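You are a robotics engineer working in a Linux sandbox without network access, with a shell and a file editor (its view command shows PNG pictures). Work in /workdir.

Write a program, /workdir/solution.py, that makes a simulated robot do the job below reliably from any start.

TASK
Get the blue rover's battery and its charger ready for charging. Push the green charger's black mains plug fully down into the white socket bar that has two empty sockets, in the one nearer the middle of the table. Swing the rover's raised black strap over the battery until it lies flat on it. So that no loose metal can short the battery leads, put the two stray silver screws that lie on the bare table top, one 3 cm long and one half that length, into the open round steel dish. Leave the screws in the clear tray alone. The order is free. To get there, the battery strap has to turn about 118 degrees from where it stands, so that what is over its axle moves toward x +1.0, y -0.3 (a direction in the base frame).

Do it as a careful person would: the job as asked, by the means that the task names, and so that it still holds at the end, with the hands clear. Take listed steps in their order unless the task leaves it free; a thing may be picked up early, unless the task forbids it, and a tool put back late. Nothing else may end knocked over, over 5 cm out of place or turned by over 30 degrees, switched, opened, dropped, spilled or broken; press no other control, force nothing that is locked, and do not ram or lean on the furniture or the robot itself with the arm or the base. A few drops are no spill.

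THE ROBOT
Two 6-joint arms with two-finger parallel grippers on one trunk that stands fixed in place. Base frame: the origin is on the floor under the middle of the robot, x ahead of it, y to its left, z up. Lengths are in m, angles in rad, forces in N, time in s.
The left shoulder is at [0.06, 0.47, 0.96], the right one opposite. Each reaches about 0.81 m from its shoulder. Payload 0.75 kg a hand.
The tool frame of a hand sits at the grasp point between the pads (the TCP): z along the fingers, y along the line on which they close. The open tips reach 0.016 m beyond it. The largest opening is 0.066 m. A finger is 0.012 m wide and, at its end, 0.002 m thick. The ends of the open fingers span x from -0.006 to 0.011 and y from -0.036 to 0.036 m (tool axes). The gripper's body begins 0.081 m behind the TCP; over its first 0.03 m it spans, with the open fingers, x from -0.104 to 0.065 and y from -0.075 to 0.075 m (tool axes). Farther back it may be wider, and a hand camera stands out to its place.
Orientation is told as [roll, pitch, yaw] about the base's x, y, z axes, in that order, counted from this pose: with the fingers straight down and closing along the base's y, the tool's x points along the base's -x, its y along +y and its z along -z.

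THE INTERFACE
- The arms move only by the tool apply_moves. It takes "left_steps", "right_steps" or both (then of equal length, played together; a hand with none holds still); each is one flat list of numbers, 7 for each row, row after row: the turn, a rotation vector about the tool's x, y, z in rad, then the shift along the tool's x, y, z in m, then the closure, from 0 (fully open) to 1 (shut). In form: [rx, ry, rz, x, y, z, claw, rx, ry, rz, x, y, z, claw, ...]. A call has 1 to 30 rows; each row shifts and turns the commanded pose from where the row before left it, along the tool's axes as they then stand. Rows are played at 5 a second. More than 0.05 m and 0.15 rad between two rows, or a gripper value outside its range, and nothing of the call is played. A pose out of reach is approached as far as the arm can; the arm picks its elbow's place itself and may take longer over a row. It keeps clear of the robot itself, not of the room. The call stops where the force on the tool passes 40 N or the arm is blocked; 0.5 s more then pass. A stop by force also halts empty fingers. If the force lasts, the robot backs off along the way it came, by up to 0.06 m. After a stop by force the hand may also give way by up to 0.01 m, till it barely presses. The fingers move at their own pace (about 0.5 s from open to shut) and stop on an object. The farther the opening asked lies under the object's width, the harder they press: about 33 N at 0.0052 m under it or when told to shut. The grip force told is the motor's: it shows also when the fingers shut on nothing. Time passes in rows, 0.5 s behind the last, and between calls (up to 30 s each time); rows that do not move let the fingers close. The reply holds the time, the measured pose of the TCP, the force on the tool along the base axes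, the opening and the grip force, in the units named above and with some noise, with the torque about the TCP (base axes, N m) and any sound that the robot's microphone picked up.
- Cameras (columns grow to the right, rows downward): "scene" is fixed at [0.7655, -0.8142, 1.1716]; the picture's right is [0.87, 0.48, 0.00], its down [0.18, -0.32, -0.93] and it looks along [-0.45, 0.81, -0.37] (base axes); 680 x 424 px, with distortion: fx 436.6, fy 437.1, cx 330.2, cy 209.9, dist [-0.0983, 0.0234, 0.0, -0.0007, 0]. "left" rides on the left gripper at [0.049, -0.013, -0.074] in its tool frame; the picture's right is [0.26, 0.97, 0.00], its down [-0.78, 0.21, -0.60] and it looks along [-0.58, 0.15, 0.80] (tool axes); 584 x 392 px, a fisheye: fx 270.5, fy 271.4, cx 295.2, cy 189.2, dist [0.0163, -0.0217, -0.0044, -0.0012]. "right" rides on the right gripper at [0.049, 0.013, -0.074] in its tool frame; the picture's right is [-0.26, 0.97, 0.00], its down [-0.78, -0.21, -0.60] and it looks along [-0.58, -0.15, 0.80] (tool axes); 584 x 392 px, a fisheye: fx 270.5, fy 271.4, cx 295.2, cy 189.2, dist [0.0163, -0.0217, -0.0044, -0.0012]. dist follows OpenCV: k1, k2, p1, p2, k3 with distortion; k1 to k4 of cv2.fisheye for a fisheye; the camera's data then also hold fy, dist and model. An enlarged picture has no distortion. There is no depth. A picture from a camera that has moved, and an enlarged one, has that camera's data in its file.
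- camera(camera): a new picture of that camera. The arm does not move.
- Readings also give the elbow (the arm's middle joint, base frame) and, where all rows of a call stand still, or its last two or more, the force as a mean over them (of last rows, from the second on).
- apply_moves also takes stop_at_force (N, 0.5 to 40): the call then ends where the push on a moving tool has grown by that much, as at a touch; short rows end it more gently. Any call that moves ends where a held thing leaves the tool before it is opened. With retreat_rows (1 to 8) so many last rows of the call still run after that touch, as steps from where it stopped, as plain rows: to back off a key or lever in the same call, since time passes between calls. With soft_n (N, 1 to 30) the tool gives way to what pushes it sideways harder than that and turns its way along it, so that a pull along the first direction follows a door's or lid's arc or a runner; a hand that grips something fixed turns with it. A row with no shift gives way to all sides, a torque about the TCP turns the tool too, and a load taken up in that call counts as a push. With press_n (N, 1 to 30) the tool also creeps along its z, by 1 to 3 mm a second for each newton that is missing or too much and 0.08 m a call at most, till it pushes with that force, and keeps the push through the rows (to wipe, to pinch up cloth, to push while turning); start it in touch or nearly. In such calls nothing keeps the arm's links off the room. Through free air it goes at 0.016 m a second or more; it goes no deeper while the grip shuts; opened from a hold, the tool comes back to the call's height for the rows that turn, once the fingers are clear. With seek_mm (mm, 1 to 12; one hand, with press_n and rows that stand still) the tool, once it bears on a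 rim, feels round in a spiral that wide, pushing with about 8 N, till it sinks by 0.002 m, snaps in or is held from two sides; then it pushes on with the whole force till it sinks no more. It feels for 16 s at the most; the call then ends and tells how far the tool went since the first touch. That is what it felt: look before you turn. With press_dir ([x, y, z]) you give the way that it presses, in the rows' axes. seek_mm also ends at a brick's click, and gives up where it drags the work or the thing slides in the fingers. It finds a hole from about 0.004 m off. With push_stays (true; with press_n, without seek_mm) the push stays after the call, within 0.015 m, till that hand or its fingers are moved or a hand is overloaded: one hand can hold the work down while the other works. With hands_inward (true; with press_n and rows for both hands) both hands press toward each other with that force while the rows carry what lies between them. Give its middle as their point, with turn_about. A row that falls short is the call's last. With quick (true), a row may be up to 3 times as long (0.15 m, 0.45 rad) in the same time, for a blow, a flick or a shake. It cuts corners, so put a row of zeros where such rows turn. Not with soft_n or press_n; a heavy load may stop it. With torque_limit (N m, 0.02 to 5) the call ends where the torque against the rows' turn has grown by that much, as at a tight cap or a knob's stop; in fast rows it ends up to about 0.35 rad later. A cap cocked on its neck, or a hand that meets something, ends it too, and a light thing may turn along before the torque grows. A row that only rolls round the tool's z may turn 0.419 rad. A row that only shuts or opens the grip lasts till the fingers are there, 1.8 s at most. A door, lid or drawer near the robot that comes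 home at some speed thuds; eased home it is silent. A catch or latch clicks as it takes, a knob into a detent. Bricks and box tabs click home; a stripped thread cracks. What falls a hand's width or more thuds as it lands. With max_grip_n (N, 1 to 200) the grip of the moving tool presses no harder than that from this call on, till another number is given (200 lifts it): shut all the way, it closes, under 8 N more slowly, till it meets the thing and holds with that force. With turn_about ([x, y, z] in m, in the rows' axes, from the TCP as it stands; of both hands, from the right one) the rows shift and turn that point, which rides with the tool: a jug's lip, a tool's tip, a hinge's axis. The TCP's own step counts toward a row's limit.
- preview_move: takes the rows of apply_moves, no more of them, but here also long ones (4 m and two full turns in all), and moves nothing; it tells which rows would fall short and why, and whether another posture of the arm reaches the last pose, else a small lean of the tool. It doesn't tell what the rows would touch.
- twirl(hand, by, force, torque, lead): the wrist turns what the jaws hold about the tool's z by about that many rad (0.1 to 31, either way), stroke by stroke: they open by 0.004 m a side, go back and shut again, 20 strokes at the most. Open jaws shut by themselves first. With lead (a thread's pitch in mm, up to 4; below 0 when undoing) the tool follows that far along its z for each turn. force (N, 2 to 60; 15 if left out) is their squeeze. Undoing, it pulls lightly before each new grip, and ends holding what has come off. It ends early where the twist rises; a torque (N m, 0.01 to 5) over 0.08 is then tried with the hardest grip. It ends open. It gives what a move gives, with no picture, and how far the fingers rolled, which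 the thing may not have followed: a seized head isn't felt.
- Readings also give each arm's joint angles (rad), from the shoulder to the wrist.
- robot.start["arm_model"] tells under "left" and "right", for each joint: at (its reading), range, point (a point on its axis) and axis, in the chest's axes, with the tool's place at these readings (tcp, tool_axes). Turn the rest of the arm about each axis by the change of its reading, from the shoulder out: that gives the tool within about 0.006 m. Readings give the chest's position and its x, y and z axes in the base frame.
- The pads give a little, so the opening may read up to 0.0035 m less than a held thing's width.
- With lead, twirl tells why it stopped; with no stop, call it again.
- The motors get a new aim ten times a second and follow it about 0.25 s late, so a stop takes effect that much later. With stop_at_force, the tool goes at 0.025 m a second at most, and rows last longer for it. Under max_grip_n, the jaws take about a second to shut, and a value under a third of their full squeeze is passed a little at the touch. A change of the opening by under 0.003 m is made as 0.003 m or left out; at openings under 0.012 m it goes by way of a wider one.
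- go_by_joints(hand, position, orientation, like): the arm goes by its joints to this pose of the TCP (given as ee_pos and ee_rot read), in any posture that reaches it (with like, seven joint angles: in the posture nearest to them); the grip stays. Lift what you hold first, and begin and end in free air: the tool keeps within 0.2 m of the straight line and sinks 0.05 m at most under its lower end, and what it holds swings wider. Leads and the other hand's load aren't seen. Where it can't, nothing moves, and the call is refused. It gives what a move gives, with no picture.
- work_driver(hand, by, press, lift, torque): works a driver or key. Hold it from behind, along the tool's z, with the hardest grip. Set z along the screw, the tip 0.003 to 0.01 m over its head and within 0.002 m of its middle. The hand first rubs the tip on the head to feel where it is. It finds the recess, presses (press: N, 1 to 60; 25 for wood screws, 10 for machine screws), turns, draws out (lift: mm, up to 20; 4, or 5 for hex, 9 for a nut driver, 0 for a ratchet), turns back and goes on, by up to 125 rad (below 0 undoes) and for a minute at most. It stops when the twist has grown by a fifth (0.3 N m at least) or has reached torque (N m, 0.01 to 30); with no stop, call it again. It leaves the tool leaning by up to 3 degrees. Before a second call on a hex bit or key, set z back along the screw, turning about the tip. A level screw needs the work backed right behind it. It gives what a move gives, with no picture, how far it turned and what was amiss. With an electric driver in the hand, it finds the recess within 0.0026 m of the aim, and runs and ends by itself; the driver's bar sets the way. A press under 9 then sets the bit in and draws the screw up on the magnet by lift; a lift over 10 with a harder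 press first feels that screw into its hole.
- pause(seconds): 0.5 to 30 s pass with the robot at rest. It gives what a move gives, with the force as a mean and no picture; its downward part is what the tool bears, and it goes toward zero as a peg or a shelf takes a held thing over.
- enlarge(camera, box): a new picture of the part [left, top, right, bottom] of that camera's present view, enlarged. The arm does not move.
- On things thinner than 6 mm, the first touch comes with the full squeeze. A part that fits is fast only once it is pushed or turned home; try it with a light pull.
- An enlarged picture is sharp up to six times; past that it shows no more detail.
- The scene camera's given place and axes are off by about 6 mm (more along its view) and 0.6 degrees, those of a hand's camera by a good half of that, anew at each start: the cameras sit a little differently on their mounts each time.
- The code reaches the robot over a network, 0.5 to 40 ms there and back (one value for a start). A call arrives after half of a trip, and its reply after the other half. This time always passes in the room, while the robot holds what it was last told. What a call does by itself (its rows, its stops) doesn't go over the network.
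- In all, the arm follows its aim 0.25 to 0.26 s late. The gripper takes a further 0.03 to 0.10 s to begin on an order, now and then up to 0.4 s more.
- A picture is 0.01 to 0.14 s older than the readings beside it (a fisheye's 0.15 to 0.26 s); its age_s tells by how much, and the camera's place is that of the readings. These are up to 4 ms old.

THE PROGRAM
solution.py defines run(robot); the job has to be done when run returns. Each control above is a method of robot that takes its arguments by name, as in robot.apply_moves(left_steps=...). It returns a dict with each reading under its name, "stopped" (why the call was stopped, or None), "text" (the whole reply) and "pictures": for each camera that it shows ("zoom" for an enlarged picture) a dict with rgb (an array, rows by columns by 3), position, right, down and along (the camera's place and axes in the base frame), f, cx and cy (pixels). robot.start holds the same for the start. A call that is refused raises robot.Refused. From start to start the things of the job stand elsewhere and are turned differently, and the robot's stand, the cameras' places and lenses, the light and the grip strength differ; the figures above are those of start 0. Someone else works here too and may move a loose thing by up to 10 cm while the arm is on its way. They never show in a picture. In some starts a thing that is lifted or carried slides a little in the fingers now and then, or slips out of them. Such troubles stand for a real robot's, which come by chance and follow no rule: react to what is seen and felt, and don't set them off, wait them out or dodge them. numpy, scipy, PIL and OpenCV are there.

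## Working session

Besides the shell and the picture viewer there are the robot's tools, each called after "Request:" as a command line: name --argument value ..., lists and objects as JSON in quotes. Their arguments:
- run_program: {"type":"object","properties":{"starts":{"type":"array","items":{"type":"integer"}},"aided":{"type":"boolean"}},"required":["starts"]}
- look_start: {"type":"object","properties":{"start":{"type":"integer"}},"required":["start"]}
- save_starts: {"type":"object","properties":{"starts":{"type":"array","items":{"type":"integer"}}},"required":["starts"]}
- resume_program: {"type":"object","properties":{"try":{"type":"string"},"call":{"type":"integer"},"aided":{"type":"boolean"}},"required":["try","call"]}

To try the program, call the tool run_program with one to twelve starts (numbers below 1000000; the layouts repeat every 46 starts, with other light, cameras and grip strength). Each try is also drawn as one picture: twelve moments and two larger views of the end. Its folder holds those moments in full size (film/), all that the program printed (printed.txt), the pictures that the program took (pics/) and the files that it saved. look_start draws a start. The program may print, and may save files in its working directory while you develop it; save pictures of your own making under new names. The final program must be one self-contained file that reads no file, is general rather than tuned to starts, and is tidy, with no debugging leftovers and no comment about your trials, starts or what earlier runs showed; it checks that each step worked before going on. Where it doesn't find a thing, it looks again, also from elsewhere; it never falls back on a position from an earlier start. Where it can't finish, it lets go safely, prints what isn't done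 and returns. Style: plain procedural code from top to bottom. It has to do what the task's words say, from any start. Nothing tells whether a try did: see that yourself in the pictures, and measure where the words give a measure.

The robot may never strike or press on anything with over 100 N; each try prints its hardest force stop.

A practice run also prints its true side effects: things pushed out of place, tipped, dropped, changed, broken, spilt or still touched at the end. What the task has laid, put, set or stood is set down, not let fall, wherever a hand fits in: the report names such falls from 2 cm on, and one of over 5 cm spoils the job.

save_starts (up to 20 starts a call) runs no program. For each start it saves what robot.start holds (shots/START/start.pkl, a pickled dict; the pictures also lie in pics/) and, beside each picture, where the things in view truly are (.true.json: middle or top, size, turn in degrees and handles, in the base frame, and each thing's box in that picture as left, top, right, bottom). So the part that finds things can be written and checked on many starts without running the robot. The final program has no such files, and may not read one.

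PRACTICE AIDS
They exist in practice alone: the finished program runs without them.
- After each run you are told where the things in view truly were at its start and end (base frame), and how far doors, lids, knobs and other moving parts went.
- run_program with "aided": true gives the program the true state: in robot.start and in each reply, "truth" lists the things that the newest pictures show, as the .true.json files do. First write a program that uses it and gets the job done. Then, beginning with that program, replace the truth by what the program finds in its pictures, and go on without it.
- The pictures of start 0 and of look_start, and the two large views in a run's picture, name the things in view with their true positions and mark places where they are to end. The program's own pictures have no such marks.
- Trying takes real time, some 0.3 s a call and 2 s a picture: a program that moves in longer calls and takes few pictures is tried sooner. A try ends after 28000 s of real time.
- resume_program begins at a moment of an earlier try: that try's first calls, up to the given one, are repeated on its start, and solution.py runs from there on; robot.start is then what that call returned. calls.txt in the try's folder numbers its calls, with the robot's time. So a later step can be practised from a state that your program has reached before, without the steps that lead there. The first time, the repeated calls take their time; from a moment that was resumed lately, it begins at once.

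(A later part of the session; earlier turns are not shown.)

```bash
cd /workdir && cat src/a_core.py
```

```text
"""Plugs the charger in, clears two stray screws into the dish and folds the battery strap down.

Each arm first calibrates itself from its own camera. From then on all poses are true poses in the
base frame. A hand's pose is (tip, rot), where tip lies midway between the ends of the fingers.
"""
from itertools import product
from types import SimpleNamespace

import cv2
import numpy as np
from scipy import ndimage
from scipy.optimize import least_squares
from scipy.spatial.transform import Rotation

# The robot.
UPPER_ARM, FOREARM, WRIST_TO_TIP, TCP_TO_TIP = 0.3059, 0.3, 0.2158, 0.016
ELBOW_KINK = 0.1959
FULL_OPENING = 0.066
FINGER_CORNER = np.array([0.0078, 0.0334, 0.0003])
PAD_MIDDLE = np.array([0.0025, 0.0, 0.0])
FINGERS_DOWN = np.diag([-1.0, 1.0, -1.0])
TOOL_ON_WRIST = np.array([[0.0, 0.0, 1.0], [0.0, 1.0, 0.0], [-1.0, 0.0, 0.0]])
X, Y, UP = np.eye(3)
CLEAR_HEIGHT, FARTHEST = 0.835, 0.76
UPRIGHT, LOOKING_BACK = -0.15, -0.5

# The things: heights over the floor and sizes.
TABLE, SOCKET_FACE, DISH_RIM, BATTERY_TOP = 0.74, 0.7797, 0.763, 0.853
PIN_SPACING, PIN_LENGTH = 0.019, 0.019
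PLUG_HALF, PLUG_ROUNDING = np.array([0.0177, 0.0197, 0.0118]), 0.0054
SOCKET_BAR_HALF = np.array([0.18, 0.043])
DISH_RADIUS, DISH_FLOOR = 0.0445, 0.7467
SCREWS = {"long screw": 0.03, "short screw": 0.014}
SCREW_OPENING, SCREW_AREA = 0.013, 45e-6
LABEL_WHITE, LABEL_GREEN, LABEL_WIDTH = 0.08, 0.06, 0.042
HINGE_ALONG, HINGE_ACROSS = -0.01, -0.0246


class Trouble(Exception):
    """A step did not work."""


# ---------------------------------------------------------------- geometry

def turn(vector):
    return Rotation.from_rotvec(vector).as_matrix()


def turn_vector(matrix):
    return Rotation.from_matrix(matrix).as_rotvec()


def unit(v):
    return v / np.linalg.norm(v, axis=-1, keepdims=True)


def heading_of(v):
    return np.arctan2(v[1], v[0])


def along(angle):
    return np.array([np.cos(angle), np.sin(angle), 0.0])


def wrapped(angle, period=2 * np.pi):
    return (angle + period / 2) % period - period / 2


def forward(arm, q):
    """The hand's pose at six joint angles."""
    base = turn(UP * arm.side * q[0])
    upper = base @ turn(Y * (q[1] + ELBOW_KINK - np.pi / 2))
    fore = base @ turn(Y * (q[1] + q[2] - np.pi / 2))
    wrist = Rotation.from_euler("XYX", [arm.side * q[3], q[4], arm.side * q[5]]).as_matrix()
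    rot = fore @ wrist @ TOOL_ON_WRIST
    return arm.shoulder + upper[:, 0] * UPPER_ARM + fore[:, 0] * FOREARM + rot[:, 2] * WRIST_TO_TIP, rot


def inverse(arm, tip, rot):
    """The joint angles for a pose; a stretched arm where the pose is too far off."""
    wrist = tip - rot[:, 2] * WRIST_TO_TIP - arm.shoulder
    span = min(np.linalg.norm(wrist), UPPER_ARM + FOREARM - 1e-6)
    bend = np.arccos((span ** 2 - UPPER_ARM ** 2 - FOREARM ** 2) / (2 * UPPER_ARM * FOREARM))
    rise = np.arcsin(unit(wrist)[2]) + np.arctan2(FOREARM * np.sin(bend), UPPER_ARM + FOREARM * np.cos(bend))
    shoulder, elbow = np.pi / 2 - ELBOW_KINK - rise, bend + ELBOW_KINK
    fore = turn(UP * heading_of(wrist)) @ turn(Y * (shoulder + elbow - np.pi / 2))
    roll, pitch, twist = Rotation.from_matrix(fore.T @ rot @ TOOL_ON_WRIST.T).as_euler("XYX")
    return np.array([arm.side * heading_of(wrist), shoulder, elbow, arm.side * roll, pitch, arm.side * twist])


def reachable(arm, tip, rot):
    """True if the pose keeps clear of the joints' ends and of the stretched arm and wrist."""
    q = inverse(arm, tip, rot) - arm.offset
    return q[1] < 1.17 and 0.72 < q[2] < 2.7 and abs(q[3]) < 1.3 and 0.2 < q[4] < 2.05 and abs(q[5]) < 2.8


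def outward(arm, point):
    return heading_of(point - arm.shoulder)


def leaning(arm, point, yaw, lean=0.0, sideways=0.0):
    """Fingers down at this yaw, then leant so that they point away from the shoulder."""
    out = outward(arm, point)
    return turn(along(out) * sideways) @ turn(along(out - np.pi / 2) * lean) @ turn(UP * yaw) @ FINGERS_DOWN


# ---------------------------------------------------------------- moving

def new_arm(robot, name):
    side = 1 if name == "right" else -1
    start = robot.start
    arm = SimpleNamespace(robot=robot, name=name, side=side, reply=start, closure=0.0, offset=np.zeros(6),
                          heading=np.ones(6), extra_lead=np.zeros((2, 6)), in_step=False, heard="")
    arm.shoulder = np.array(start["arm_model"][name]["point"][1]) + start["chest position"]
    tip, rot = arm.sent = read_pose(arm)
    picture = start["pictures"][name]
    arm.mount = rot.T @ (picture["position"] - tip), rot.T @ picture_axes(picture)
    arm.aim = joints(arm)
    return arm


def read_pose(arm):
    """The hand's pose as the motors tell it."""
    rot = Rotation.from_euler("xyz", arm.reply[arm.name + "_ee_rot"]).as_matrix() @ FINGERS_DOWN
    return arm.reply[arm.name + "_ee_pos"] + rot[:, 2] * TCP_TO_TIP, rot


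def joints(arm):
    return inverse(arm, *read_pose(arm)) + arm.offset


def pose(arm):
    return forward(arm, joints(arm))


def opening(arm):
    return arm.reply[arm.name + "_grip_width"]


def sag_and_friction(arm, q):
    """How far each joint's command has to run ahead against its sag, and against its friction."""
    reach = np.linalg.norm((forward(arm, q)[0] - arm.shoulder)[:2]) - 0.38
    return (np.array([0, -0.0095 - 0.04 * reach, 0.002 + 0.02 * reach, 0, 0, 0]),
            np.array([0.003, 0.018 + 0.022 * reach, 0.008, 0.004, 0.004, 0.004]))


def lead(arm, q):
    sag, friction = sag_and_friction(arm, q)
    return sag + arm.heading * friction + np.where(arm.heading > 0, *arm.extra_lead)


def send(arm, poses, rest=0, **options):
    """Commands these poses in turn, then some rows of rest. False if the robot stopped on the way."""
    rows = []
    for tip, rot in poses:
        last_tip, last_rot = arm.sent
        shift = tip - last_tip - (rot - last_rot)[:, 2] * TCP_TO_TIP
        twist = turn_vector(last_rot.T @ rot)
        count = int(max(np.linalg.norm(shift) / 0.048, np.linalg.norm(twist) / 0.145)) + 1
        for k in range(count):
            rows.append([*twist / count, *(last_rot @ turn(twist * k / count)).T @ shift / count, arm.closure])
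        arm.sent = tip, rot
    rows += [[0.0] * 6 + [arm.closure]] * rest
    for first in range(0, len(rows), 30):
        steps = [float(value) for row in rows[first:first + 30] for value in row]
        arm.reply = arm.robot.apply_moves(**{arm.name + "_steps": steps}, **options)
        arm.heard += "".join(arm.reply["text"].partition("heard:")[2].splitlines()[:1])
        if arm.reply["stopped"] or "out of reach" in arm.reply["text"]:
            DBG('stop', arm.reply["text"].splitlines()[-1][:110])
            arm.aim, arm.in_step = joints(arm), False
            arm.sent = forward(arm, arm.aim - arm.offset + sag_and_friction(arm, arm.aim)[0])
            return False
    return True


def follow(arm, path, free=True, **options):
    """Leads the joints along a path. In free air it also learns how far they trail."""
    poses, driven = [], np.zeros(6)
    for q in path:
        step = q - arm.aim
        heading = np.where(np.abs(step) > 2e-4, np.sign(step), arm.heading)
        driven = np.where(heading == arm.heading, driven, 0) + np.abs(step)
        arm.heading, arm.aim = heading, q
        poses.append(forward(arm, q - arm.offset + lead(arm, q)))
    done = send(arm, poses, **options)
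    LEADLOG(arm, driven, free and done and arm.in_step)
    if done and free and arm.in_step:
        short = np.clip(arm.aim - joints(arm), -0.01, 0.01) * (driven > 0) * 0.7
        arm.extra_lead[(arm.heading < 0).astype(int), np.arange(6)] += short
        arm.extra_lead = np.clip(arm.extra_lead, -0.03, 0.03)
    return done


def eased(steps):
    """Fractions of a way of so many steps, with a slower start and end."""
    t = np.linspace(0, 1, int(steps * 1.25) + 2)[1:]
    return t - 0.4 * np.sin(2 * np.pi * t) / (2 * np.pi)


def glide(arm, tip, rot=None, step=0.03, **options):
    """Moves the fingertips along a straight line, with the wrist turning the way its joints allow."""
    start_tip, start_rot = forward(arm, arm.aim)
    rot = start_rot if rot is None else rot
    start, goal = arm.aim, inverse(arm, tip, rot)
    path = []
    for t in eased(max(np.linalg.norm(tip - start_tip) / step, np.abs(goal - start)[3:].max() / (4 * step))):
        between = forward(arm, start + (goal - start) * t)[1]
        path.append(inverse(arm, start_tip + (tip - start_tip) * t, between))
    return follow(arm, path, **options)


def swing(arm, tip, rot, step=0.035):
    """Moves joint by joint, without letting the fingertips sink below both ends of the way."""
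    start, goal = arm.aim, inverse(arm, tip, rot)
    start_tip = forward(arm, start)[0]
    path = []
    for t in eased(max(np.linalg.norm(tip - start_tip), 0.32 * np.abs(goal - start).max()) / step):
        between, turned = forward(arm, start + (goal - start) * t)
        path.append(inverse(arm, between + UP * max(min(tip[2], start_tip[2]) - between[2], 0), turned))
    return follow(arm, path)


def settle(arm, tolerance=0.001, tries=5):
    """Corrects the joints until the hand stands at its aim."""
    goal = arm.aim
    for _ in range(tries):
        now = joints(arm)
        if np.linalg.norm(pose(arm)[0] - forward(arm, goal)[0]) < tolerance and np.abs(goal - now).max() < 0.01:
            break
        arm.aim = np.where(np.abs(goal - now) > 0.0012, now, goal)
        follow(arm, [goal], rest=1)
    arm.aim = goal


def set_fingers(arm, width, **options):
    arm.closure = float(np.clip(1 - width / FULL_OPENING, 0, 1))
    send(arm, [], rest=4, **options)


def get_in_step(arm, tip, rot):
    """Goes to a pose by an absolute move in free air, after which the commanded pose is known again."""
    q = inverse(arm, tip, rot)
    tip, rot = arm.sent = forward(arm, q - arm.offset + sag_and_friction(arm, q)[0])
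    angles = Rotation.from_matrix(rot @ FINGERS_DOWN).as_euler("xyz")
    arm.reply = arm.robot.go_by_joints(hand=arm.name, position=(tip - rot[:, 2] * TCP_TO_TIP).tolist(),
                                       orientation=angles.tolist(), like=np.insert(q - arm.offset, 2, 0).tolist())
    arm.aim, arm.in_step = joints(arm), not arm.reply["stopped"]


def way_back(rot):
    """The direction in which the hand draws back from its work, scaled to rise by one."""
    return (UP - rot[:, 2]) / (1 - rot[2, 2])


def rise(arm):
    """Draws the hand back into the free air over the bench's things."""
    for _ in range(3):
        tip, rot = forward(arm, arm.aim)
        if tip[2] > CLEAR_HEIGHT - 0.01 or glide(arm, tip + way_back(rot) * (CLEAR_HEIGHT - tip[2]), step=0.012):
            break
    if not arm.in_step:
        tip, rot = pose(arm)
        get_in_step(arm, tip + way_back(rot) * 0.01, rot)


def travel(arm, tip, rot):
    """Goes to a pose by way of the free air, and more slowly if the joints' friction sets off a stop."""
    above = tip + way_back(rot) * max(CLEAR_HEIGHT - tip[2], 0)
    for step in (0.035, 0.018, 0.01):
        rise(arm)
        if swing(arm, above, rot, step) and (tip[2] >= above[2] or glide(arm, tip, rot, step=step / 3)):
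            return
    raise Trouble("the arm was stopped on its way")


# ---------------------------------------------------------------- looking

def picture_axes(picture):
    return Rotation.from_matrix(np.transpose([picture["right"], picture["down"], picture["along"]])).as_matrix()


def place_camera(arm, shot):
    """Gives a shot the camera's place and axes, from the joint readings that it was taken at."""
    shot.hand = tip, rot = forward(arm, shot.readings + arm.offset)
    shot.eye, shot.axes = tip + rot @ arm.mount[0], rot @ arm.mount[1]
    return shot


def as_shot(arm, picture):
    shot = SimpleNamespace(rgb=picture["rgb"], focal=np.array([picture["f"], picture.get("fy", picture["f"])]),
                           centre=np.array([picture["cx"], picture["cy"]]), dist=picture.get("dist"),
                           readings=inverse(arm, *read_pose(arm)), opening=opening(arm))
    return place_camera(arm, shot)


def look(arm):
    """A whole picture of the hand's camera, once the arm is at rest."""
    arm.reply = arm.robot.pause(seconds=0.5)
    return as_shot(arm, arm.robot.camera(camera=arm.name)["pictures"][arm.name])


def zoom(arm, point, radius):
    """An enlarged picture of what lies within radius of a point, once the arm is at rest."""
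    arm.reply = arm.robot.pause(seconds=0.5)
    whole = as_shot(arm, arm.robot.start["pictures"][arm.name])
    size = np.array(whole.rgb.shape[1::-1])
    half = np.clip(whole.focal[0] * np.arctan(radius / np.linalg.norm(point - whole.eye)), 30, 150)
    middle = np.clip(project(whole, point), half, size - half)
    box = [int(value) for value in (*middle - half, *middle + half)]
    return as_shot(arm, arm.robot.enlarge(camera=arm.name, box=box)["pictures"]["zoom"])


def fisheye_radius(shot, angle):
    return angle * np.polyval([*shot.dist[::-1], 1], angle ** 2)


def to_pixels(shot, local):
    """Pixels of points given in the camera's own axes."""
    if shot.dist is None:
        return local[..., :2] / np.maximum(local[..., 2:], 1e-6) * shot.focal + shot.centre
    off_axis = np.linalg.norm(local[..., :2], axis=-1, keepdims=True) + 1e-12
    angle = np.minimum(np.arctan2(off_axis, local[..., 2:]), 1.3)
    return local[..., :2] / off_axis * fisheye_radius(shot, angle) * shot.focal + shot.centre


def project(shot, points):
    return to_pixels(shot, (points - shot.eye) @ shot.axes)


def local_rays(shot, pixels):
    flat = (pixels - shot.centre) / shot.focal
    if shot.dist is not None:
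        radius = np.linalg.norm(flat, axis=-1, keepdims=True) + 1e-12
        angles = np.linspace(0, 1.3, 400)
        flat = flat / radius * np.tan(np.interp(radius, fisheye_radius(shot, angles), angles))
    return unit(np.concatenate([flat, np.ones_like(flat[..., :1])], axis=-1))


def on_level(shot, pixels, height):
    """Where the pixels' rays meet a level plane."""
    rays = local_rays(shot, pixels) @ shot.axes.T
    return shot.eye + rays * (height - shot.eye[2]) / np.minimum(rays[..., 2:], -1e-3)


def level_grid(middle, half, cell):
    """Points of a level square, laid out like a picture with x to the right and y downward."""
    offsets = np.arange(-round(half / cell), round(half / cell) + 1) * cell
    return middle + offsets[None, :, None] * X + offsets[:, None, None] * Y


def sample(image, pixels, method=cv2.INTER_LINEAR):
    pixels = pixels.astype(np.float32)
    return cv2.remap(image, pixels[..., 0], pixels[..., 1], method)


def shown(shot, points):
    """Which of these points lie in the picture, clear of the fingers."""
    local = (points - shot.eye) @ shot.axes
    pixels = to_pixels(shot, local)
    size = np.array(shot.rgb.shape[1::-1])
    inside = np.all((pixels > 1) & (pixels < size - 2), axis=-1) & (unit(local)[..., 2] > 0.55)
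    tip, rot = shot.hand
    eye, rays = (shot.eye - tip) @ rot, (points - shot.eye) @ rot
    at_tips = eye - rays * eye[2] / np.maximum(rays[..., 2:], 1e-6)
    outside = np.abs(at_tips[..., 1]) - shot.opening / 2
    at_pad = eye + rays * (np.sign(rays[..., 1:2]) * (shot.opening / 2 - 0.002) - eye[1]) / (rays[..., 1:2] + 1e-12)
    return inside & ((outside < -0.002) | (at_tips[..., 0] > 0.01 - 0.2 * outside)
                     | (at_pad[..., 0] < 0.35 * at_pad[..., 2] - 0.005))


def from_above(shot, grid):
    """A picture laid onto a level grid, and where that shows the grid from steeply enough."""
    return sample(shot.rgb, project(shot, grid)), shown(shot, grid) & (unit(grid - shot.eye)[..., 2] < -0.5)


def stance(arm, point, distance, twist, sideways, least_lean):
    """The least leaning pose from which the camera sees a point, clear of the fingers, at this distance."""
    sight = arm.mount[1] @ unit(np.array([0.0, -0.33, 1.0]))
    for lean in np.arange(least_lean, 1.1, 0.05):
        rot = leaning(arm, point, outward(arm, point) + twist, lean, sideways)
        tip = point - rot @ (sight * distance + arm.mount[0])
        tip = tip + rot @ sight * max(CLEAR_HEIGHT - tip[2], 0) / min(rot[2] @ sight, -0.3)
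        if reachable(arm, tip, rot):
            return tip, rot
    return None
```

```bash
cd /workdir && cat src/b_calib.py src/c_find.py
```

```text
# ---------------------------------------------------------------- calibration

def grey(rgb):
    return rgb.mean(axis=2, dtype=np.float32)


def tamed(miss):
    """Misses as they count in a robust fit: large ones hardly more than moderate ones."""
    return np.sign(miss) * np.sqrt(np.log1p(miss ** 2))


def finger_corners(shots):
    """The pixels of the open fingers' near corners. The fingers are what stays dark in all pictures."""
    brightest = np.max([grey(shot.rgb) for shot in shots], axis=0)
    height, width = brightest.shape
    level = 0.62 * np.median(brightest[height // 8:height // 2, width // 3:2 * width // 3])
    fine = cv2.resize(brightest, None, fx=4, fy=4, interpolation=cv2.INTER_CUBIC)[:height * 3]
    dark = cv2.morphologyEx((fine < level).astype(np.uint8), cv2.MORPH_OPEN, np.ones((3, 3)))
    labels = ndimage.label(dark)[0]
    rows, columns = np.nonzero(np.isin(labels, labels[-1]) & (labels > 0))
    pixels = (np.column_stack([columns, rows]) + 0.5) / 4 - 0.5
    corners = []
    for side in (-1, 1):
        inward = side * (width / 2 - pixels[:, 0])
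        near = pixels[(-130 < inward) & (inward < 0) & (pixels[:, 1] > 70)]
        corners.append(near[np.argsort(near @ [side * 0.7, 1.0])[:3]].mean(axis=0))
    return np.array(corners)


def features(shot, middle):
    """SIFT points of a picture, taken from its view from above: their places there, rays and descriptors."""
    grid = level_grid(middle, 0.3, 0.0008)
    pixels = project(shot, grid).astype(np.float32)
    above = cv2.cvtColor(sample(shot.rgb, pixels), cv2.COLOR_RGB2GRAY)
    usable = np.uint8(shown(shot, grid) & (np.linalg.norm(grid - shot.eye, axis=-1) < 0.55))
    points, descriptors = cv2.SIFT_create(1500, contrastThreshold=0.02).detectAndCompute(
        above, cv2.erode(usable, np.ones((13, 13))))
    places = np.array([point.pt for point in points])
    return places * 0.0008, local_rays(shot, sample(pixels, places[None])[0]), descriptors


def matched_rays(shots, middle):
    """For points seen in two pictures: both pictures' numbers and both rays."""
    found = [features(shot, middle) for shot in shots]
    numbers, rays = [], []
    for i, j in zip(*np.triu_indices(len(shots), 1)):
        pairs = np.array([(best.queryIdx, best.trainIdx)
                          for best, second in cv2.BFMatcher().knnMatch(found[i][2], found[j][2], k=2)
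                          if best.distance < 0.7 * second.distance], int).reshape(-1, 2)
        pairs = pairs[np.linalg.norm(found[i][0][pairs[:, 0]] - found[j][0][pairs[:, 1]], axis=1) < 0.07]
        if len(pairs) >= 8:
            pairs = pairs[::len(pairs) // 80 + 1]
            numbers += [(i, j)] * len(pairs)
            rays += list(np.stack([found[i][1][pairs[:, 0]], found[j][1][pairs[:, 1]]], axis=1))
    return np.array(numbers), np.array(rays)


def calibrate(arm, shots, middle):
    """Finds the joints' offsets and the camera's seat that make all pictures agree."""
    corners = finger_corners(shots)
    numbers, rays = matched_rays(shots, middle)
    seat, seat_axes = arm.mount
    corner_points = np.array([FINGER_CORNER * [1, side, 1] for side in (-1, 1)])
    spread = np.r_[[0.03] * 6, [0.004] * 3, [0.006] * 3, [0.0015] * 6 * len(shots)]

    def mount(x):
        return seat + x[6:9], turn(x[9:12]) @ seat_axes

    def misses(x):
        place, axes = mount(x)
        hands = [forward(arm, shot.readings + x[:6] + play) for shot, play in zip(shots, x[12:].reshape(-1, 6))]
        eyes = np.array([tip + rot @ place for tip, rot in hands])[numbers]
        sights = np.einsum("npij,npj->npi", np.array([rot @ axes for _, rot in hands])[numbers], rays)
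        across = np.cross(unit(eyes[:, 1] - eyes[:, 0])[:, None], sights)
        angles = np.sum(across[:, 0] * sights[:, 1], axis=1) / np.sqrt(np.sum(across ** 2, axis=(1, 2)))
        return angles * shots[0].focal[0]

    def residuals(y, scale):
        x = np.r_[y, np.zeros(len(spread) - len(y))] * spread
        place, axes = mount(x)
        seen = to_pixels(shots[0], (corner_points - place) @ axes)
        return np.r_[0.7 * tamed(misses(x) / scale), 4 * tamed((seen - corners).ravel() / (4 * scale)), y]

    y = np.zeros(12)
    for scale in (10.0, 3.0, 1.0):
        y = least_squares(residuals, y, args=(scale,), max_nfev=15).x
    x = least_squares(residuals, np.r_[y, np.zeros(6 * len(shots))], args=(0.5,), max_nfev=10).x * spread
    arm.aim = arm.aim + x[:6] - arm.offset
    arm.offset, arm.mount = x[:6], mount(x)
    arm.dbg = dict(x=x, y=y*spread[:12], n=len(numbers), med=np.median(np.abs(misses(x))), corners=corners)
    return np.mean(np.abs(misses(x)) < 1.0) > 0.5


def level_arm(arm, shots, landmark, height):
    """Corrects the shoulder's offset, which the pictures alone hardly tell, by a landmark's known height."""
    tilt = np.eye(6)[1] * (landmark[2] - height) / np.linalg.norm((landmark - arm.shoulder)[:2])
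    DBG('level', arm.name, landmark[2] - height)
    arm.offset, arm.aim = arm.offset + tilt, arm.aim + tilt
    for shot in shots:
        place_camera(arm, shot)


# ---------------------------------------------------------------- finding things

def merged_from_above(shots, grid):
    """The median of several pictures on a level grid: sharp for what lies at the grid's height."""
    views = [from_above(shot, grid) for shot in shots]
    count = np.sum([seen for _, seen in views], axis=0)
    ordered = np.sort([np.where(seen[..., None], rgb, 255) for rgb, seen in views], axis=0)
    median = np.take_along_axis(ordered, (count // 2)[None, ..., None], axis=0)[0]
    return median * (count > 0)[..., None].astype(np.uint8)


def lifted_into_focus(shots, point, radius):
    """The point moved up or down to where the pictures agree best on the flat patch around it."""
    rises = np.arange(-0.014, 0.0141, 0.0005)
    patch = level_grid(point, radius, 0.0007)
    useful = [shot for shot in shots if from_above(shot, patch)[1].all()]
    if len(useful) < 2:
        return point
    agreement = []
    for rise in rises:
        views = np.array([grey(from_above(shot, patch + UP * rise)[0]).ravel() for shot in useful])
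        agreement.append(np.linalg.norm(unit(views - views.mean(axis=1, keepdims=True)).sum(axis=0)))
    return point + UP * rises[np.argmax(ndimage.gaussian_filter1d(agreement, 2))]


def meeting_point(eyes, points):
    """The point nearest to all the lines from the eyes through the points."""
    rays = unit(np.subtract(points, eyes))
    across = np.eye(3) - rays[:, :, None] * rays[:, None, :]
    return np.linalg.lstsq(across.sum(axis=0), np.einsum("nij,nj->i", across, eyes), rcond=None)[0]


def disc(radius, cell):
    size = 2 * int(round(radius / cell)) + 1
    return cv2.getStructuringElement(cv2.MORPH_ELLIPSE, (size, size))


def peaks(score, radius, least):
    """Rows and columns of the local maxima, best first."""
    found = np.argwhere((score >= ndimage.maximum_filter(score, 2 * radius + 1)) & (score > least))
    return [tuple(place) for place in found[np.argsort(-score[tuple(found.T)])]]


def best_apart(rated, gap):
    """The places of (place, rating) pairs, best first, without those that lie close to a better one."""
    found = []
    for place, _ in sorted(rated, key=lambda pair: -pair[1]):
        if all(np.linalg.norm(place - other) > gap for other in found):
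            found.append(place)
    return found


def is_green(rgb):
    return (rgb[..., 1] > 1.2 * rgb[..., 0] + 2) & (rgb[..., 1] > 1.05 * rgb[..., 2])


def find_battery(shots, middle):
    """Where the green and white halves of the battery's label meet, and the direction toward the white."""
    cell = 0.0015
    grid = level_grid(np.array([*middle[:2], BATTERY_TOP]), 0.27, cell)
    rgb = merged_from_above(shots, grid)
    white = np.float32((rgb.min(axis=2) > 0.7 * rgb.max(axis=2)) & (grey(rgb) > 0.55 * np.percentile(grey(rgb), 98)))
    green = np.float32(is_green(rgb))
    offsets = level_grid(np.zeros(3), 0.09, cell)
    best = 1.3, None
    for angle in np.radians(np.arange(0, 360, 2)):
        score = 0
        for mask, length in ((white, LABEL_WHITE), (green, -LABEL_GREEN)):
            beyond = np.maximum(np.abs(offsets @ along(angle) - length / 2) - abs(length) / 2,
                                np.abs(offsets @ along(angle + np.pi / 2)) - LABEL_WIDTH / 2)
            inside, border = beyond < 0, (0 <= beyond) & (beyond < 0.006)
            score = score + cv2.filter2D(mask, -1, inside / inside.sum() - border / border.sum())
        if score.max() > best[0]:
            best = score.max(), (grid.reshape(-1, 3)[score.argmax()], along(angle))
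    return best[1]


def find_sockets(shot, middle, half, cell):
    """Pairs of dark holes in a plain bright face: each pair's middle and direction."""
    grid = level_grid(np.array([*middle[:2], SOCKET_FACE]), half, cell)
    rgb, seen = from_above(shot, grid)
    image = cv2.GaussianBlur(grey(rgb), (0, 0), 0.0004 / cell) + 1
    face = cv2.morphologyEx(image, cv2.MORPH_CLOSE, np.ones(disc(0.005, cell).shape))
    darkness = np.where(seen & (face > 0.35 * np.percentile(face, 90)), 1 - image / face, -1)
    holes = []
    for place in peaks(cv2.GaussianBlur(darkness, (0, 0), 0.0012 / cell), int(0.004 / cell), 0.2):
        window = tuple(slice(max(k - int(0.008 / cell), 0), k + int(0.008 / cell) + 1) for k in place)
        distance = np.linalg.norm(grid[window] - grid[place], axis=-1)
        if np.abs(darkness[window][(0.0055 < distance) & (distance < 0.008)]).max() < 0.3 * darkness[place]:
            weight = np.maximum(darkness[window] - 0.4 * darkness[place], 0) * (distance < 0.005)
            holes.append(np.tensordot(weight, grid[window], 2) / weight.sum())
    return [((a + b) / 2, unit(b - a)) for k, a in enumerate(holes) for b in holes[:k]
            if abs(np.linalg.norm(b - a) - PIN_SPACING) < 0.002]


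def edge_directions(image, blur, faint):
    """The slopes of an image as complex numbers of twice their angle: of size one, unless they are faint."""
    smooth = cv2.GaussianBlur(image, (0, 0), blur)
    slope = np.gradient(smooth, axis=1) + 1j * np.gradient(smooth, axis=0)
    return slope ** 2 / (np.abs(slope) ** 2 + faint ** 2)


def find_dish(shots, middle, half, least=0.47):
    """The centre of the dish's rim: a circle of its size whose edge shows all the way round."""
    cell = 0.001
    grid = level_grid(np.array([*middle[:2], DISH_RIM]), half + DISH_RADIUS + 0.01, cell)
    offsets = level_grid(np.zeros(3), DISH_RADIUS + 0.004, cell)
    ring = np.exp(-((np.linalg.norm(offsets, axis=-1) - DISH_RADIUS) / 0.001) ** 2)
    votes = looks = 0
    for shot in shots:
        rgb, seen = from_above(shot, grid)
        edge = edge_directions(np.log(grey(rgb) + 20), 0.7, 0.02) * seen
        angle = 2 * np.arctan2(offsets[..., 1], offsets[..., 0])
        votes += cv2.filter2D(edge.real, -1, ring * np.cos(angle)) + cv2.filter2D(edge.imag, -1, ring * np.sin(angle))
        looks += cv2.filter2D(seen.astype(np.float32), -1, ring)
    score = votes / np.maximum(looks, 0.8 * ring.sum()) * (np.abs(grid - middle)[..., :2].max(axis=-1) < half)
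    best = np.unravel_index(score.argmax(), score.shape)
    DBG('dish', grid[best], score[best])
    return grid[best] if score[best] > least else None


def steel_marks(shot, grid):
    """Maps on a level grid: likeness to a small steel part, unlikeness to bare table, and the direction of edges."""
    cell = np.linalg.norm(grid[0, 1] - grid[0, 0])
    rgb, seen = from_above(shot, grid)
    fine = np.log(cv2.GaussianBlur(np.float32(rgb), (0, 0), 0.6) + 8)
    ground = cv2.medianBlur(rgb, 2 * int(0.007 / cell) + 1) + np.float32(8)
    tint = cv2.GaussianBlur(fine - np.log(ground), (0, 0), 0.0003 / cell)
    contrast = np.clip(cv2.morphologyEx(grey(fine), cv2.MORPH_GRADIENT, disc(0.0008, cell)) / 0.5, 0, 1)
    bluish = np.clip((tint[..., 2] - tint[..., 0]) / 0.06, -1, 1)
    coloured = np.clip((np.ptp(tint, axis=2) - 0.25) / 0.15, 0, 1)
    black = np.clip((-0.8 - grey(tint)) / 0.3, 0, 1)
    bare = seen & (grey(ground) > 0.27 * np.percentile(grey(shot.rgb), 85))
    steel = (0.65 * contrast + 0.35 * bluish - 1.5 * np.maximum(coloured, 0.6 * black)) * bare
    grain = edge_directions(grey(fine), 0.0002 / cell, 75 * cell) * bare
    return np.float32([steel, np.where(bare, contrast, 1), grain.real, grain.imag])


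def screw_match(marks, cell, length, yaw):
    """How well a screw with its head toward yaw explains the marks round each cell."""
    steel, clutter, *grain = marks
    offsets = level_grid(np.zeros(3), length / 2 + 0.006, cell)
    ahead, aside = offsets @ along(yaw), np.abs(offsets @ along(yaw + np.pi / 2))
    off_shaft = np.maximum(np.abs(ahead + 0.0014) - length / 2 + 0.0014, aside - 0.0017)
    outside = np.minimum(off_shaft, np.maximum(np.abs(ahead - length / 2 + 0.0014) - 0.0014, aside - 0.003))
    shaft, body = np.clip(0.5 - off_shaft / cell, 0, 1), np.clip(0.5 - outside / cell, 0, 1)
    border = (0.0015 < outside) & (outside < 0.0045)
    ends = border & (aside < 0.002)
    lengthwise = -grain[0] * np.cos(2 * yaw) - grain[1] * np.sin(2 * yaw)
    return (0.6 * cv2.filter2D(steel, -1, body / body.sum())
            + 0.5 * cv2.filter2D(np.float32(lengthwise), -1, shaft / shaft.sum() - 0.7 * ends / ends.sum())
            - 0.7 * cv2.filter2D(clutter, -1, 0.7 * border / border.sum() + 0.3 * ends / ends.sum()))


def lone_marks(shot):
    """Marks of about a screw's size that lie by themselves on the table: each one's place and likeness to steel."""
    middle = on_level(shot, np.array(shot.rgb.shape[1::-1]) / 2, TABLE + 0.002)
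    grid = level_grid(middle, 0.17, 0.0005)
    steel, clutter = steel_marks(shot, grid)[:2]
    marks = []
    for level in (0.2, 0.35, 0.55, 0.85):
        labels = ndimage.label(cv2.morphologyEx(np.uint8(clutter > level), cv2.MORPH_CLOSE, disc(0.001, 0.0005)))[0]
        for label, box in enumerate(ndimage.find_objects(labels), 1):
            if 18 <= max(labels[box].shape) <= 80:
                window = tuple(slice(max(part.start - 14, 0), part.stop + 14) for part in box)
                gap = ndimage.distance_transform_edt(labels[window] != label, 0.0005)
                points = grid[window][gap == 0]
                width, length = np.sqrt(12 * np.abs(np.linalg.eigvalsh(np.cov(points[:, :2].T))))
                if 0.009 < length < 0.04 and 0.0025 < width < 0.012:
                    around = np.percentile(clutter[window][(0.002 < gap) & (gap < 0.006)], 93)
                    marks.append((points.mean(axis=0), np.mean(steel[window][gap == 0]) - around))
    return marks


def screw_candidates(shots):
    """Places that may hold a screw, first those that several pictures agree on."""
    views = [lone_marks(shot) for shot in shots]
    rated = [(place, sum(max([0] + [likeness * np.exp(-(np.linalg.norm(other - place) / 0.005) ** 2)
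                                    for other, likeness in view]) for view in views))
             for view in views for place, likeness in view if likeness > 0.05]
    return best_apart(rated, 0.018)


def find_screw(shots, middle, half):
    """The screw that close pictures show near a place: its name, centre and the yaw of its head."""
    fine = level_grid(np.array([*middle[:2], TABLE + 0.002]), half + 0.02, 0.00025)
    grid, near = fine[::2, ::2], np.abs(fine - middle)[::2, ::2, :2].max(axis=-1) < half
    views = [[cv2.GaussianBlur(mark, (3, 3), 0)[::2, ::2] for mark in steel_marks(shot, fine)] for shot in shots]
    marks = np.mean(views, axis=0)
    best = SimpleNamespace(score=-1)
    for name, yaw in product(SCREWS, np.arange(60) * np.pi / 30):
        score = screw_match(marks, 0.0005, SCREWS[name], yaw) * near
        if score.max() > best.score:
            best = SimpleNamespace(name=name, yaw=yaw, score=score.max(), centre=grid.reshape(-1, 3)[score.argmax()])
    close = np.linalg.norm(grid - best.centre, axis=-1) < 0.002
    best.least = np.median([screw_match(view, 0.0005, SCREWS[best.name], best.yaw)[close].max() for view in views])
    KEEP('screw', shots, middle, half, best)
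    DBG('screw', best.name, best.centre, round(np.degrees(best.yaw)), best.score, best.least)
    return best if best.score > 0.3 and best.least > 0.2 else None


def glints(shots, screw):
    """True if thin highlights show on it, as they do on steel and not on a shadow's edge or on print."""
    grid = level_grid(screw.centre, SCREWS[screw.name] / 2, 0.00025)
    body = np.abs((grid - screw.centre) @ along(screw.yaw + np.pi / 2)) < 0.003
    views = [np.log(cv2.GaussianBlur(grey(from_above(shot, grid)[0]), (0, 0), 0.6) + 8) for shot in shots]
    return np.mean([np.percentile(cv2.morphologyEx(view, cv2.MORPH_TOPHAT, disc(0.001, 0.00025))[body], 92)
                    for view in views]) > 0.06


def filled_area(shots, dish):
    """The area of the dish's floor on which all these pictures show something."""
    grid = level_grid(np.array([*dish[:2], DISH_FLOOR + 0.002]), 0.04, 0.00025)
    marked = np.min([steel_marks(shot, grid)[1] for shot in shots], axis=0) > 0.3
    return np.sum(marked & (np.linalg.norm((grid - dish)[..., :2], axis=-1) < 0.025)) * 0.00025 ** 2


def plug_candidates(shots, middle, half):
    """Places of colourless dark lumps of the plug's size, on the table or on the socket bar, best first."""
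    cell, found = 0.002, []
    radius = np.linalg.norm(level_grid(np.zeros(3), 0.05, cell), axis=-1)
    core, border = radius < 0.016, (0.033 < radius) & (radius < 0.046)
    for ground in (TABLE, SOCKET_FACE):
        grid = level_grid(np.array([*middle[:2], ground + 0.032]), half, cell)
        rgb = merged_from_above(shots, grid).astype(np.float32)
        dark = np.clip((0.62 - grey(rgb) / np.percentile(grey(rgb), 70)) / 0.17, 0, 1)
        coloured = np.float32(np.ptp(rgb, axis=2) > 0.45 * rgb.max(axis=2) + 10)
        score = (cv2.filter2D(dark - coloured, -1, core / core.sum())
                 - cv2.filter2D(dark + coloured, -1, border / border.sum()))
        found += [(grid[place], score[place] - 5 * (ground - TABLE)) for place in peaks(score, 15, 0.3)]
    return best_apart(found, 0.018)


def brightness(shot):
    """The picture in grey, as a share of what its bright parts show."""
    image = cv2.GaussianBlur(grey(shot.rgb), (0, 0), 1.0)
    return image / np.percentile(image, 85)


def outline_rays(shot, middle):
    """Rays along the sharp edges near a point that have something thick and dark on its side."""
    image = brightness(shot)
    slope = np.stack([cv2.Sobel(np.log(image + 0.08), -1, *way) / 8 for way in ((1, 0), (0, 1))], axis=-1)
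    ridges = cv2.Canny(*np.int16(np.moveaxis(slope, -1, 0) * 1000), 45, 70, L2gradient=True) > 0
    if not ridges.any():
        return np.zeros((0, 3))
    pixels, outwards = np.argwhere(ridges)[:, ::-1], unit(slope[ridges])
    millimetre = shot.focal[0] * 0.001 / np.linalg.norm(middle - shot.eye)
    within = pixels[:, None] - outwards[:, None] * np.arange(2, 12)[:, None] * millimetre
    thick = np.sort(sample(image, within), axis=1)[:, -3] < 0.52
    offset = pixels - project(shot, middle)
    facing = np.sum(unit(offset) * outwards, axis=1) > 0.45
    pixels = pixels[thick & facing & (np.linalg.norm(offset, axis=1) < 42 * millimetre)]
    rays = local_rays(shot, np.random.default_rng(0).permutation(pixels)) @ shot.axes.T
    return rays[shown(shot, shot.eye + rays)][:200]


def plug_gaps(centre, rot, eyes, rays):
    """How far each ray passes outside the plug's rounded body."""
    starts, ways = (eyes - centre) @ rot, rays @ rot
    edge_normals = unit(np.cross(ways[:, None], np.eye(3)) + 1e-12)
    first = unit(np.cross(ways, [0.3, 0.5, 0.7]))[:, None]
    angles = np.linspace(0, np.pi, 14, endpoint=False)[:, None]
    normals = np.hstack([edge_normals, first * np.cos(angles) + np.cross(ways[:, None], first) * np.sin(angles)])
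    reach = np.abs(normals) @ (PLUG_HALF - PLUG_ROUNDING) + PLUG_ROUNDING
    return np.max(np.abs(np.einsum("nkj,nj->nk", normals, starts)) - reach, axis=1)


def fit_plug(eyes, rays, centre, rot, spread):
    """Fits the plug's body to its outline, from a pose that is known to within spread (shift, then turn).

    The fit's support is the share of the body's outline that was seen.
    """
    def moved(y):
        return centre + rot @ (y * spread)[:3], rot @ turn((y * spread)[3:])

    def residuals(y, scale):
        return np.r_[0.5 * tamed(plug_gaps(*moved(y), eyes, rays) / scale), y]

    y = np.zeros(6)
    for scale in (0.004, 0.0015, 0.0005):
        fit = least_squares(residuals, y, args=(scale,), max_nfev=10)
        y = fit.x
    centre, rot = moved(y)
    views, view = np.unique(eyes, axis=0, return_inverse=True)
    sector = heading_of((rays - unit(centre - eyes)).T) // (np.pi / 10) + 20 * view.ravel()
    support = len(set(sector[np.abs(plug_gaps(centre, rot, eyes, rays)) < 0.001])) / (20 * len(views))
    return SimpleNamespace(centre=centre, rot=rot, cost=fit.cost, support=support)


def darkness_at(shots, plug, points):
    """The share of some points of the plug's own frame that the pictures show as dark."""
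    places = (plug.centre + points @ plug.rot.T)[None]
    return np.mean([sample(brightness(shot), project(shot, places)) < 0.45 for shot in shots])


def find_plug(shots, middle):
    """The plug's pose: x along its row of pins, the cord toward -y, the pins toward -z."""
    outlines = [outline_rays(shot, middle) for shot in shots]
    eyes = np.repeat([shot.eye for shot in shots], [len(rays) for rays in outlines], axis=0)
    rays = np.vstack(outlines)
    if len(rays) < 60 * len(shots):
        return None
    spread = np.array([0.02] * 3 + [0.5] * 3)
    plug = min((fit_plug(eyes[::3], rays[::3], middle, turn(UP * yaw), spread) for yaw in np.arange(4) * np.pi / 4),
               key=lambda fit: fit.cost)
    sleeve = np.array([[x, -y, z] for x, z in ((-0.003, 0), (0.003, 0), (0, -0.003), (0, 0.003))
                       for y in (0.024, 0.028, 0.032)])
    turned = [fit_plug(eyes, rays, plug.centre, plug.rot @ turn(UP * k * np.pi / 2), spread) for k in range(4)]
    plug = max(turned, key=lambda fit: darkness_at(shots, fit, sleeve) - fit.cost / len(rays))
    KEEP('plug', shots, middle, plug)
    DBG('plug', plug.centre, np.degrees(Rotation.from_matrix(plug.rot).as_euler('ZYX')).round(1), plug.support)
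    return plug
```

```bash
cd /workdir && cat src/e_plug.py src/z_main.py
```

```text
# ---------------------------------------------------------------- the plug

PLUG_LIFT = 0.036


def measure_socket(shots, guess):
    """The middle of the socket near a place and the direction of its row of holes, if two pictures show it."""
    found = [(shot.eye, *pair) for shot in shots for pair in find_sockets(shot, guess, 0.035, 0.0002)[:1]]
    if len(found) < 2:
        return None
    eyes, centres, rows = np.swapaxes(found, 0, 1)
    return SimpleNamespace(centre=meeting_point(eyes, centres), row=unit(np.sign(rows @ rows[0]) @ rows))


def locate_socket(arm, shots):
    """Finds the bar's two empty sockets and measures the one that is nearer the table's middle."""
    for twist_sign in (-1, 1, -1):
        seen = np.array([centre for shot in shots
                         for centre, _ in find_sockets(shot, np.array([0.45, -0.3]), 0.28, 0.0008)])
        agreed = [centre for centre in seen if np.sum(np.linalg.norm(seen - centre, axis=1) < 0.015) >= 2]
        paired = [centre for centre in agreed if np.any(np.abs(np.linalg.norm(seen - centre, axis=1) - 0.1) < 0.04)]
        DBG('sockets', len(seen), len(agreed), len(paired))
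        if paired:
            guess = max(paired, key=lambda centre: centre[1])
            close = close_looks(arm, guess, 0.04, 0.19)
            socket = measure_socket(close, guess)
            if socket is not None:
                level_arm(arm, shots + close, socket.centre, SOCKET_FACE)
                return measure_socket(close, guess) or socket
        shots += tour(arm, RIGHT_TOUR, twist_sign, enlarged=True)
    raise Trouble("the socket was not found")


def locate_plug(arm, shots, socket, middle, half):
    """Has a close look at what may be the plug in these pictures."""
    on_bench = [place for place in plug_candidates(shots, middle, half)
                if within_reach(arm, place) and place[0] > socket.centre[0] - 0.05]
    for guess in on_bench[:5]:
        close = close_looks(arm, guess, 0.055, 0.22)
        plug = find_plug(close, guess) if len(close) > 1 else None
        if plug is not None and 0.006 < np.linalg.norm(plug.centre - guess) < 0.04:
            plug = find_plug(close, plug.centre)
        if plug is not None and plug.support > 0.7 and TABLE + 0.008 < plug.centre[2] < SOCKET_FACE + 0.042:
            return plug
    return None


def seated_pose(socket):
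    """The plug's centre and axes when it is fully home, with its cord toward the table, where it has slack."""
    return socket.centre + UP * 0.012, turn(UP * heading_of(socket.row * np.sign(socket.row[1])))


def hand_for(hold, centre, rot):
    """The hand's pose that brings the held plug to this pose."""
    hand = rot @ hold.rot.T
    return centre - hand @ hold.centre, hand


def plan_plug(arm, plug, seat):
    """The best way to take the plug: the hand's pose, and the plug's place in the hand."""
    plans = []
    for flip, pitch, roll in product((0, np.pi), np.arange(-8, 9) * 0.1, np.arange(-3, 4) * 0.08):
        in_hand = (turn(X * pitch) @ turn(UP * flip) @ FINGERS_DOWN @ turn(UP * np.pi / 2)).T
        hold = SimpleNamespace(centre=PAD_MIDDLE - UP * 0.004, rot=in_hand)
        grasp, plugged = hand_for(hold, plug.centre, plug.rot @ turn(Y * roll)), hand_for(hold, *seat)
        leans = np.arccos(np.clip([-grasp[1][2, 2], -plugged[1][2, 2]], -1, 1))
        if leans.max() < 0.85 and all(reachable(arm, tip + UP * up, rot)
                                      for tip, rot in (grasp, plugged) for up in (-0.005, 0.06)):
            first, last = inverse(arm, *grasp)[5], inverse(arm, *plugged)[5]
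            cost = leans @ [1, 1.5] + 3 * abs(roll) + 0.2 * abs(last - first - 0.3) + 0.1 * (abs(first) + abs(last))
            plans.append((cost, grasp, hold))
    if not plans:
        raise Trouble("the plug lies where it cannot be taken")
    return min(plans, key=lambda plan: plan[0])[1:]


def refit_plug(shot, centre, rot, spread):
    plug = fit_plug(shot.eye[None], outline_rays(shot, centre), centre, rot, np.array(spread))
    KEEP('refit', shot, centre, plug)
    DBG('refit', ((plug.centre - centre) @ rot * 1000).round(1), np.degrees(turn_vector(rot.T @ plug.rot)).round(1), plug.support)
    return plug


def plug_in_hand(arm, hold, play):
    """Measures how the plug sits between the fingers; play is how far it may have swivelled there."""
    tip, rot = pose(arm)
    shot = zoom(arm, tip + rot @ hold.centre, 0.042)
    tip, rot = shot.hand
    plug = refit_plug(shot, tip + rot @ hold.centre, rot @ hold.rot, [0.0005, 0.003, 0.003, play, 0.01, 0.01])
    return hold if plug.support < 0.3 else SimpleNamespace(centre=rot.T @ (plug.centre - tip), rot=rot.T @ plug.rot)


def holds_plug(arm):
    return arm.closure == 1 and 0.03 < opening(arm) < 0.04


def take_plug(arm, plug, tip, rot):
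    """Grips the plug at this pose of the hand, after a last look at it."""
    travel(arm, tip - rot[:, 2] * 0.05, rot)
    settle(arm)
    again = refit_plug(zoom(arm, plug.centre, 0.05), plug.centre, plug.rot, [0.002] * 3 + [0.02] * 3)
    if again.support < 0.6 or np.linalg.norm(again.centre - plug.centre) > 0.006:
        raise Trouble("the plug was not where it had been seen")
    set_fingers(arm, 0.05)
    if not glide(arm, tip + again.centre - plug.centre, step=0.01):
        raise Trouble("the way to the plug was blocked")
    settle(arm)
    set_fingers(arm, 0.0)
    if not holds_plug(arm):
        raise Trouble("the plug was not gripped")


def carry_plug(arm, tip, rot, step, **options):
    glide(arm, tip, rot, step=step, **options)
    if not holds_plug(arm):
        raise Trouble("the plug slipped from the fingers")


def push_down(arm, tip, most):
    """Pushes down ever harder, till the hand sinks no more under this force. Tells how far it stayed above its goal.

    The soft arm strays outward as it pushes, so its aim leans inward.
    """
    inward = -along(outward(arm, tip))
    for depth in np.arange(0.002, 0.025, 0.0015):
        before = (pose(arm)[0] - tip)[2]
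        free = glide(arm, tip - UP * depth + inward * 0.3 * (depth + 0.003), step=0.002, free=False)
        STATE(arm, 'push %.1f %s' % ((pose(arm)[0] - tip)[2] * 1000, arm.heard))
        left = (pose(arm)[0] - tip)[2]
        if not free or before - left < 0.0008 and np.linalg.norm(arm.reply[arm.name + "_wrist_force"]) > most:
            break
    glide(arm, tip + UP * left, step=0.004, free=False)
    return left


def find_holes(arm, hold, seat):
    """Lowers the pins onto the holes, a little elsewhere each time, till they sink in. Tells the hand's goal."""
    shifts_mm = [(0, 0), (0, 0), (0, 1.5), (0, -1.5), (1.3, 0), (-1.3, 0), (0, 3), (0, -3)]
    for attempt, (across, lengthwise) in enumerate(shifts_mm):
        tip, rot = hand_for(hold, *seat)
        carry_plug(arm, tip + UP * PLUG_LIFT, rot, 0.012)
        hold = plug_in_hand(arm, hold, 0.1 if attempt else 0.05)
        tip, rot = hand_for(hold, *seat)
        tip = tip + seat[1] @ [across, lengthwise, 0] * 0.001
        carry_plug(arm, tip + UP * (PIN_LENGTH + 0.003), rot, 0.004)
        settle(arm, 0.0006)
        STATE(arm, 'above')
        carry_plug(arm, tip + UP * 0.009, rot, 0.002, free=False, rest=1)
        STATE(arm, 'in %.1f' % ((pose(arm)[0] - tip)[2] * 1000))
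        if (pose(arm)[0] - tip)[2] < 0.0155:
            return tip
    raise Trouble("the pins did not find the holes")


def insert_plug(arm, hold, seat):
    """Brings the plug in nose first, so that its cord trails behind, and pushes it into the socket."""
    tip, rot = hand_for(hold, *seat)
    carry_plug(arm, forward(arm, arm.aim)[0] * [1, 1, 0] + UP * (tip[2] + PLUG_LIFT), None, 0.008)
    carry_plug(arm, tip + UP * PLUG_LIFT + seat[1] @ [0.04, -0.1, 0], rot, 0.02)
    push_down(arm, find_holes(arm, hold, seat), 28)


def press_plug(arm, socket):
    """Pushes on the plug's back with the fingertips, where it cannot jam as in the grip. True if it is fully home."""
    rot = leaning(arm, socket.centre, 0.0)
    for shift, most in ((0.0, 33), (0.004, 37), (-0.004, 40)):
        back = socket.centre + UP * 0.024 + np.cross(UP, socket.row) * shift - rot @ PAD_MIDDLE
        travel(arm, back + UP * 0.02, rot)
        set_fingers(arm, 0.012)
        settle(arm)
        left = push_down(arm, back, most)
        if left < -0.006:
            return False
        if "snap" in arm.heard and left < 0.003:
            return True
    return left < 0.0015


def plug_once(arm, plug, socket):
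    """One go at the plug. If it does not go in, it is laid back."""
    seat = seated_pose(socket)
    if np.linalg.norm(plug.centre - seat[0]) < 0.008 and press_plug(arm, socket):
        return
    let_go(arm)
    grasp, hold = plan_plug(arm, plug, seat)
    DBG('plug grasp', inverse(arm, *grasp).round(2), inverse(arm, *hand_for(hold, *seat)).round(2))
    take_plug(arm, plug, *grasp)
    arm.heard = ""
    try:
        insert_plug(arm, hold, seat)
    except Trouble:
        if holds_plug(arm):
            travel(arm, *grasp)
        raise
    let_go(arm)
    if not press_plug(arm, socket):
        raise Trouble("the plug did not go fully home")


def plug_in(arm, shots, socket):
    """Plugs the charger in, looking for the plug afresh after each go that failed."""
    middle, half = np.array([0.53, -0.23, TABLE]), 0.22
    for attempt in range(7):
        plug = locate_plug(arm, shots, socket, middle, half)
        try:
            if plug is None:
                raise Trouble("the plug was not found")
            return plug_once(arm, plug, socket)
        except Trouble as trouble:
            DBG('TROUBLE', trouble)
            reason, last_place = trouble, pose(arm)[0]
        finally:
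            let_go(arm)
        if plug is None:
            middle, half = np.array([0.53, -0.23, TABLE]), 0.27
            shots = tour(arm, RIGHT_TOUR, (-1) ** attempt)
        else:
            socket = measure_socket(close_looks(arm, socket.centre, 0.04, 0.19), socket.centre) or socket
            middle, half = last_place, 0.15
            shots = tour(arm, circle(middle))
    raise reason


# ---------------------------------------------------------------- the job

def survey(arm):
    """Calibrates the arm over its half of the bench. Returns the pictures and the socket."""
    shots = calibrated_tour(arm, RIGHT_TOUR)
    socket = locate_socket(arm, shots)
    KEEP('tour', shots, arm, socket)
    return shots, socket


def do(arm, name, step, *arguments):
    """Carries out one step of the job and returns its result, or else prints that it is not done."""
    try:
        return step(arm, *arguments)
    except Exception as trouble:
        print(f"Not done: {name} ({trouble}).")
        return None


def run(robot):
    left, right = new_arm(robot, "left"), new_arm(robot, "right")
    do(right, "taking the right hand aside", park)
    do(left, "folding the battery strap down", fold_strap)
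    do(left, "taking the left hand aside", park)
    surveyed = do(right, "plugging the charger in and putting the screws into the dish", survey)
    if surveyed is not None:
        shots, socket = surveyed
        do(right, "plugging the charger in", plug_in, shots, socket)
        do(right, "putting the screws into the dish", clear_screws, socket)
    do(right, "taking the right hand aside", park)
```

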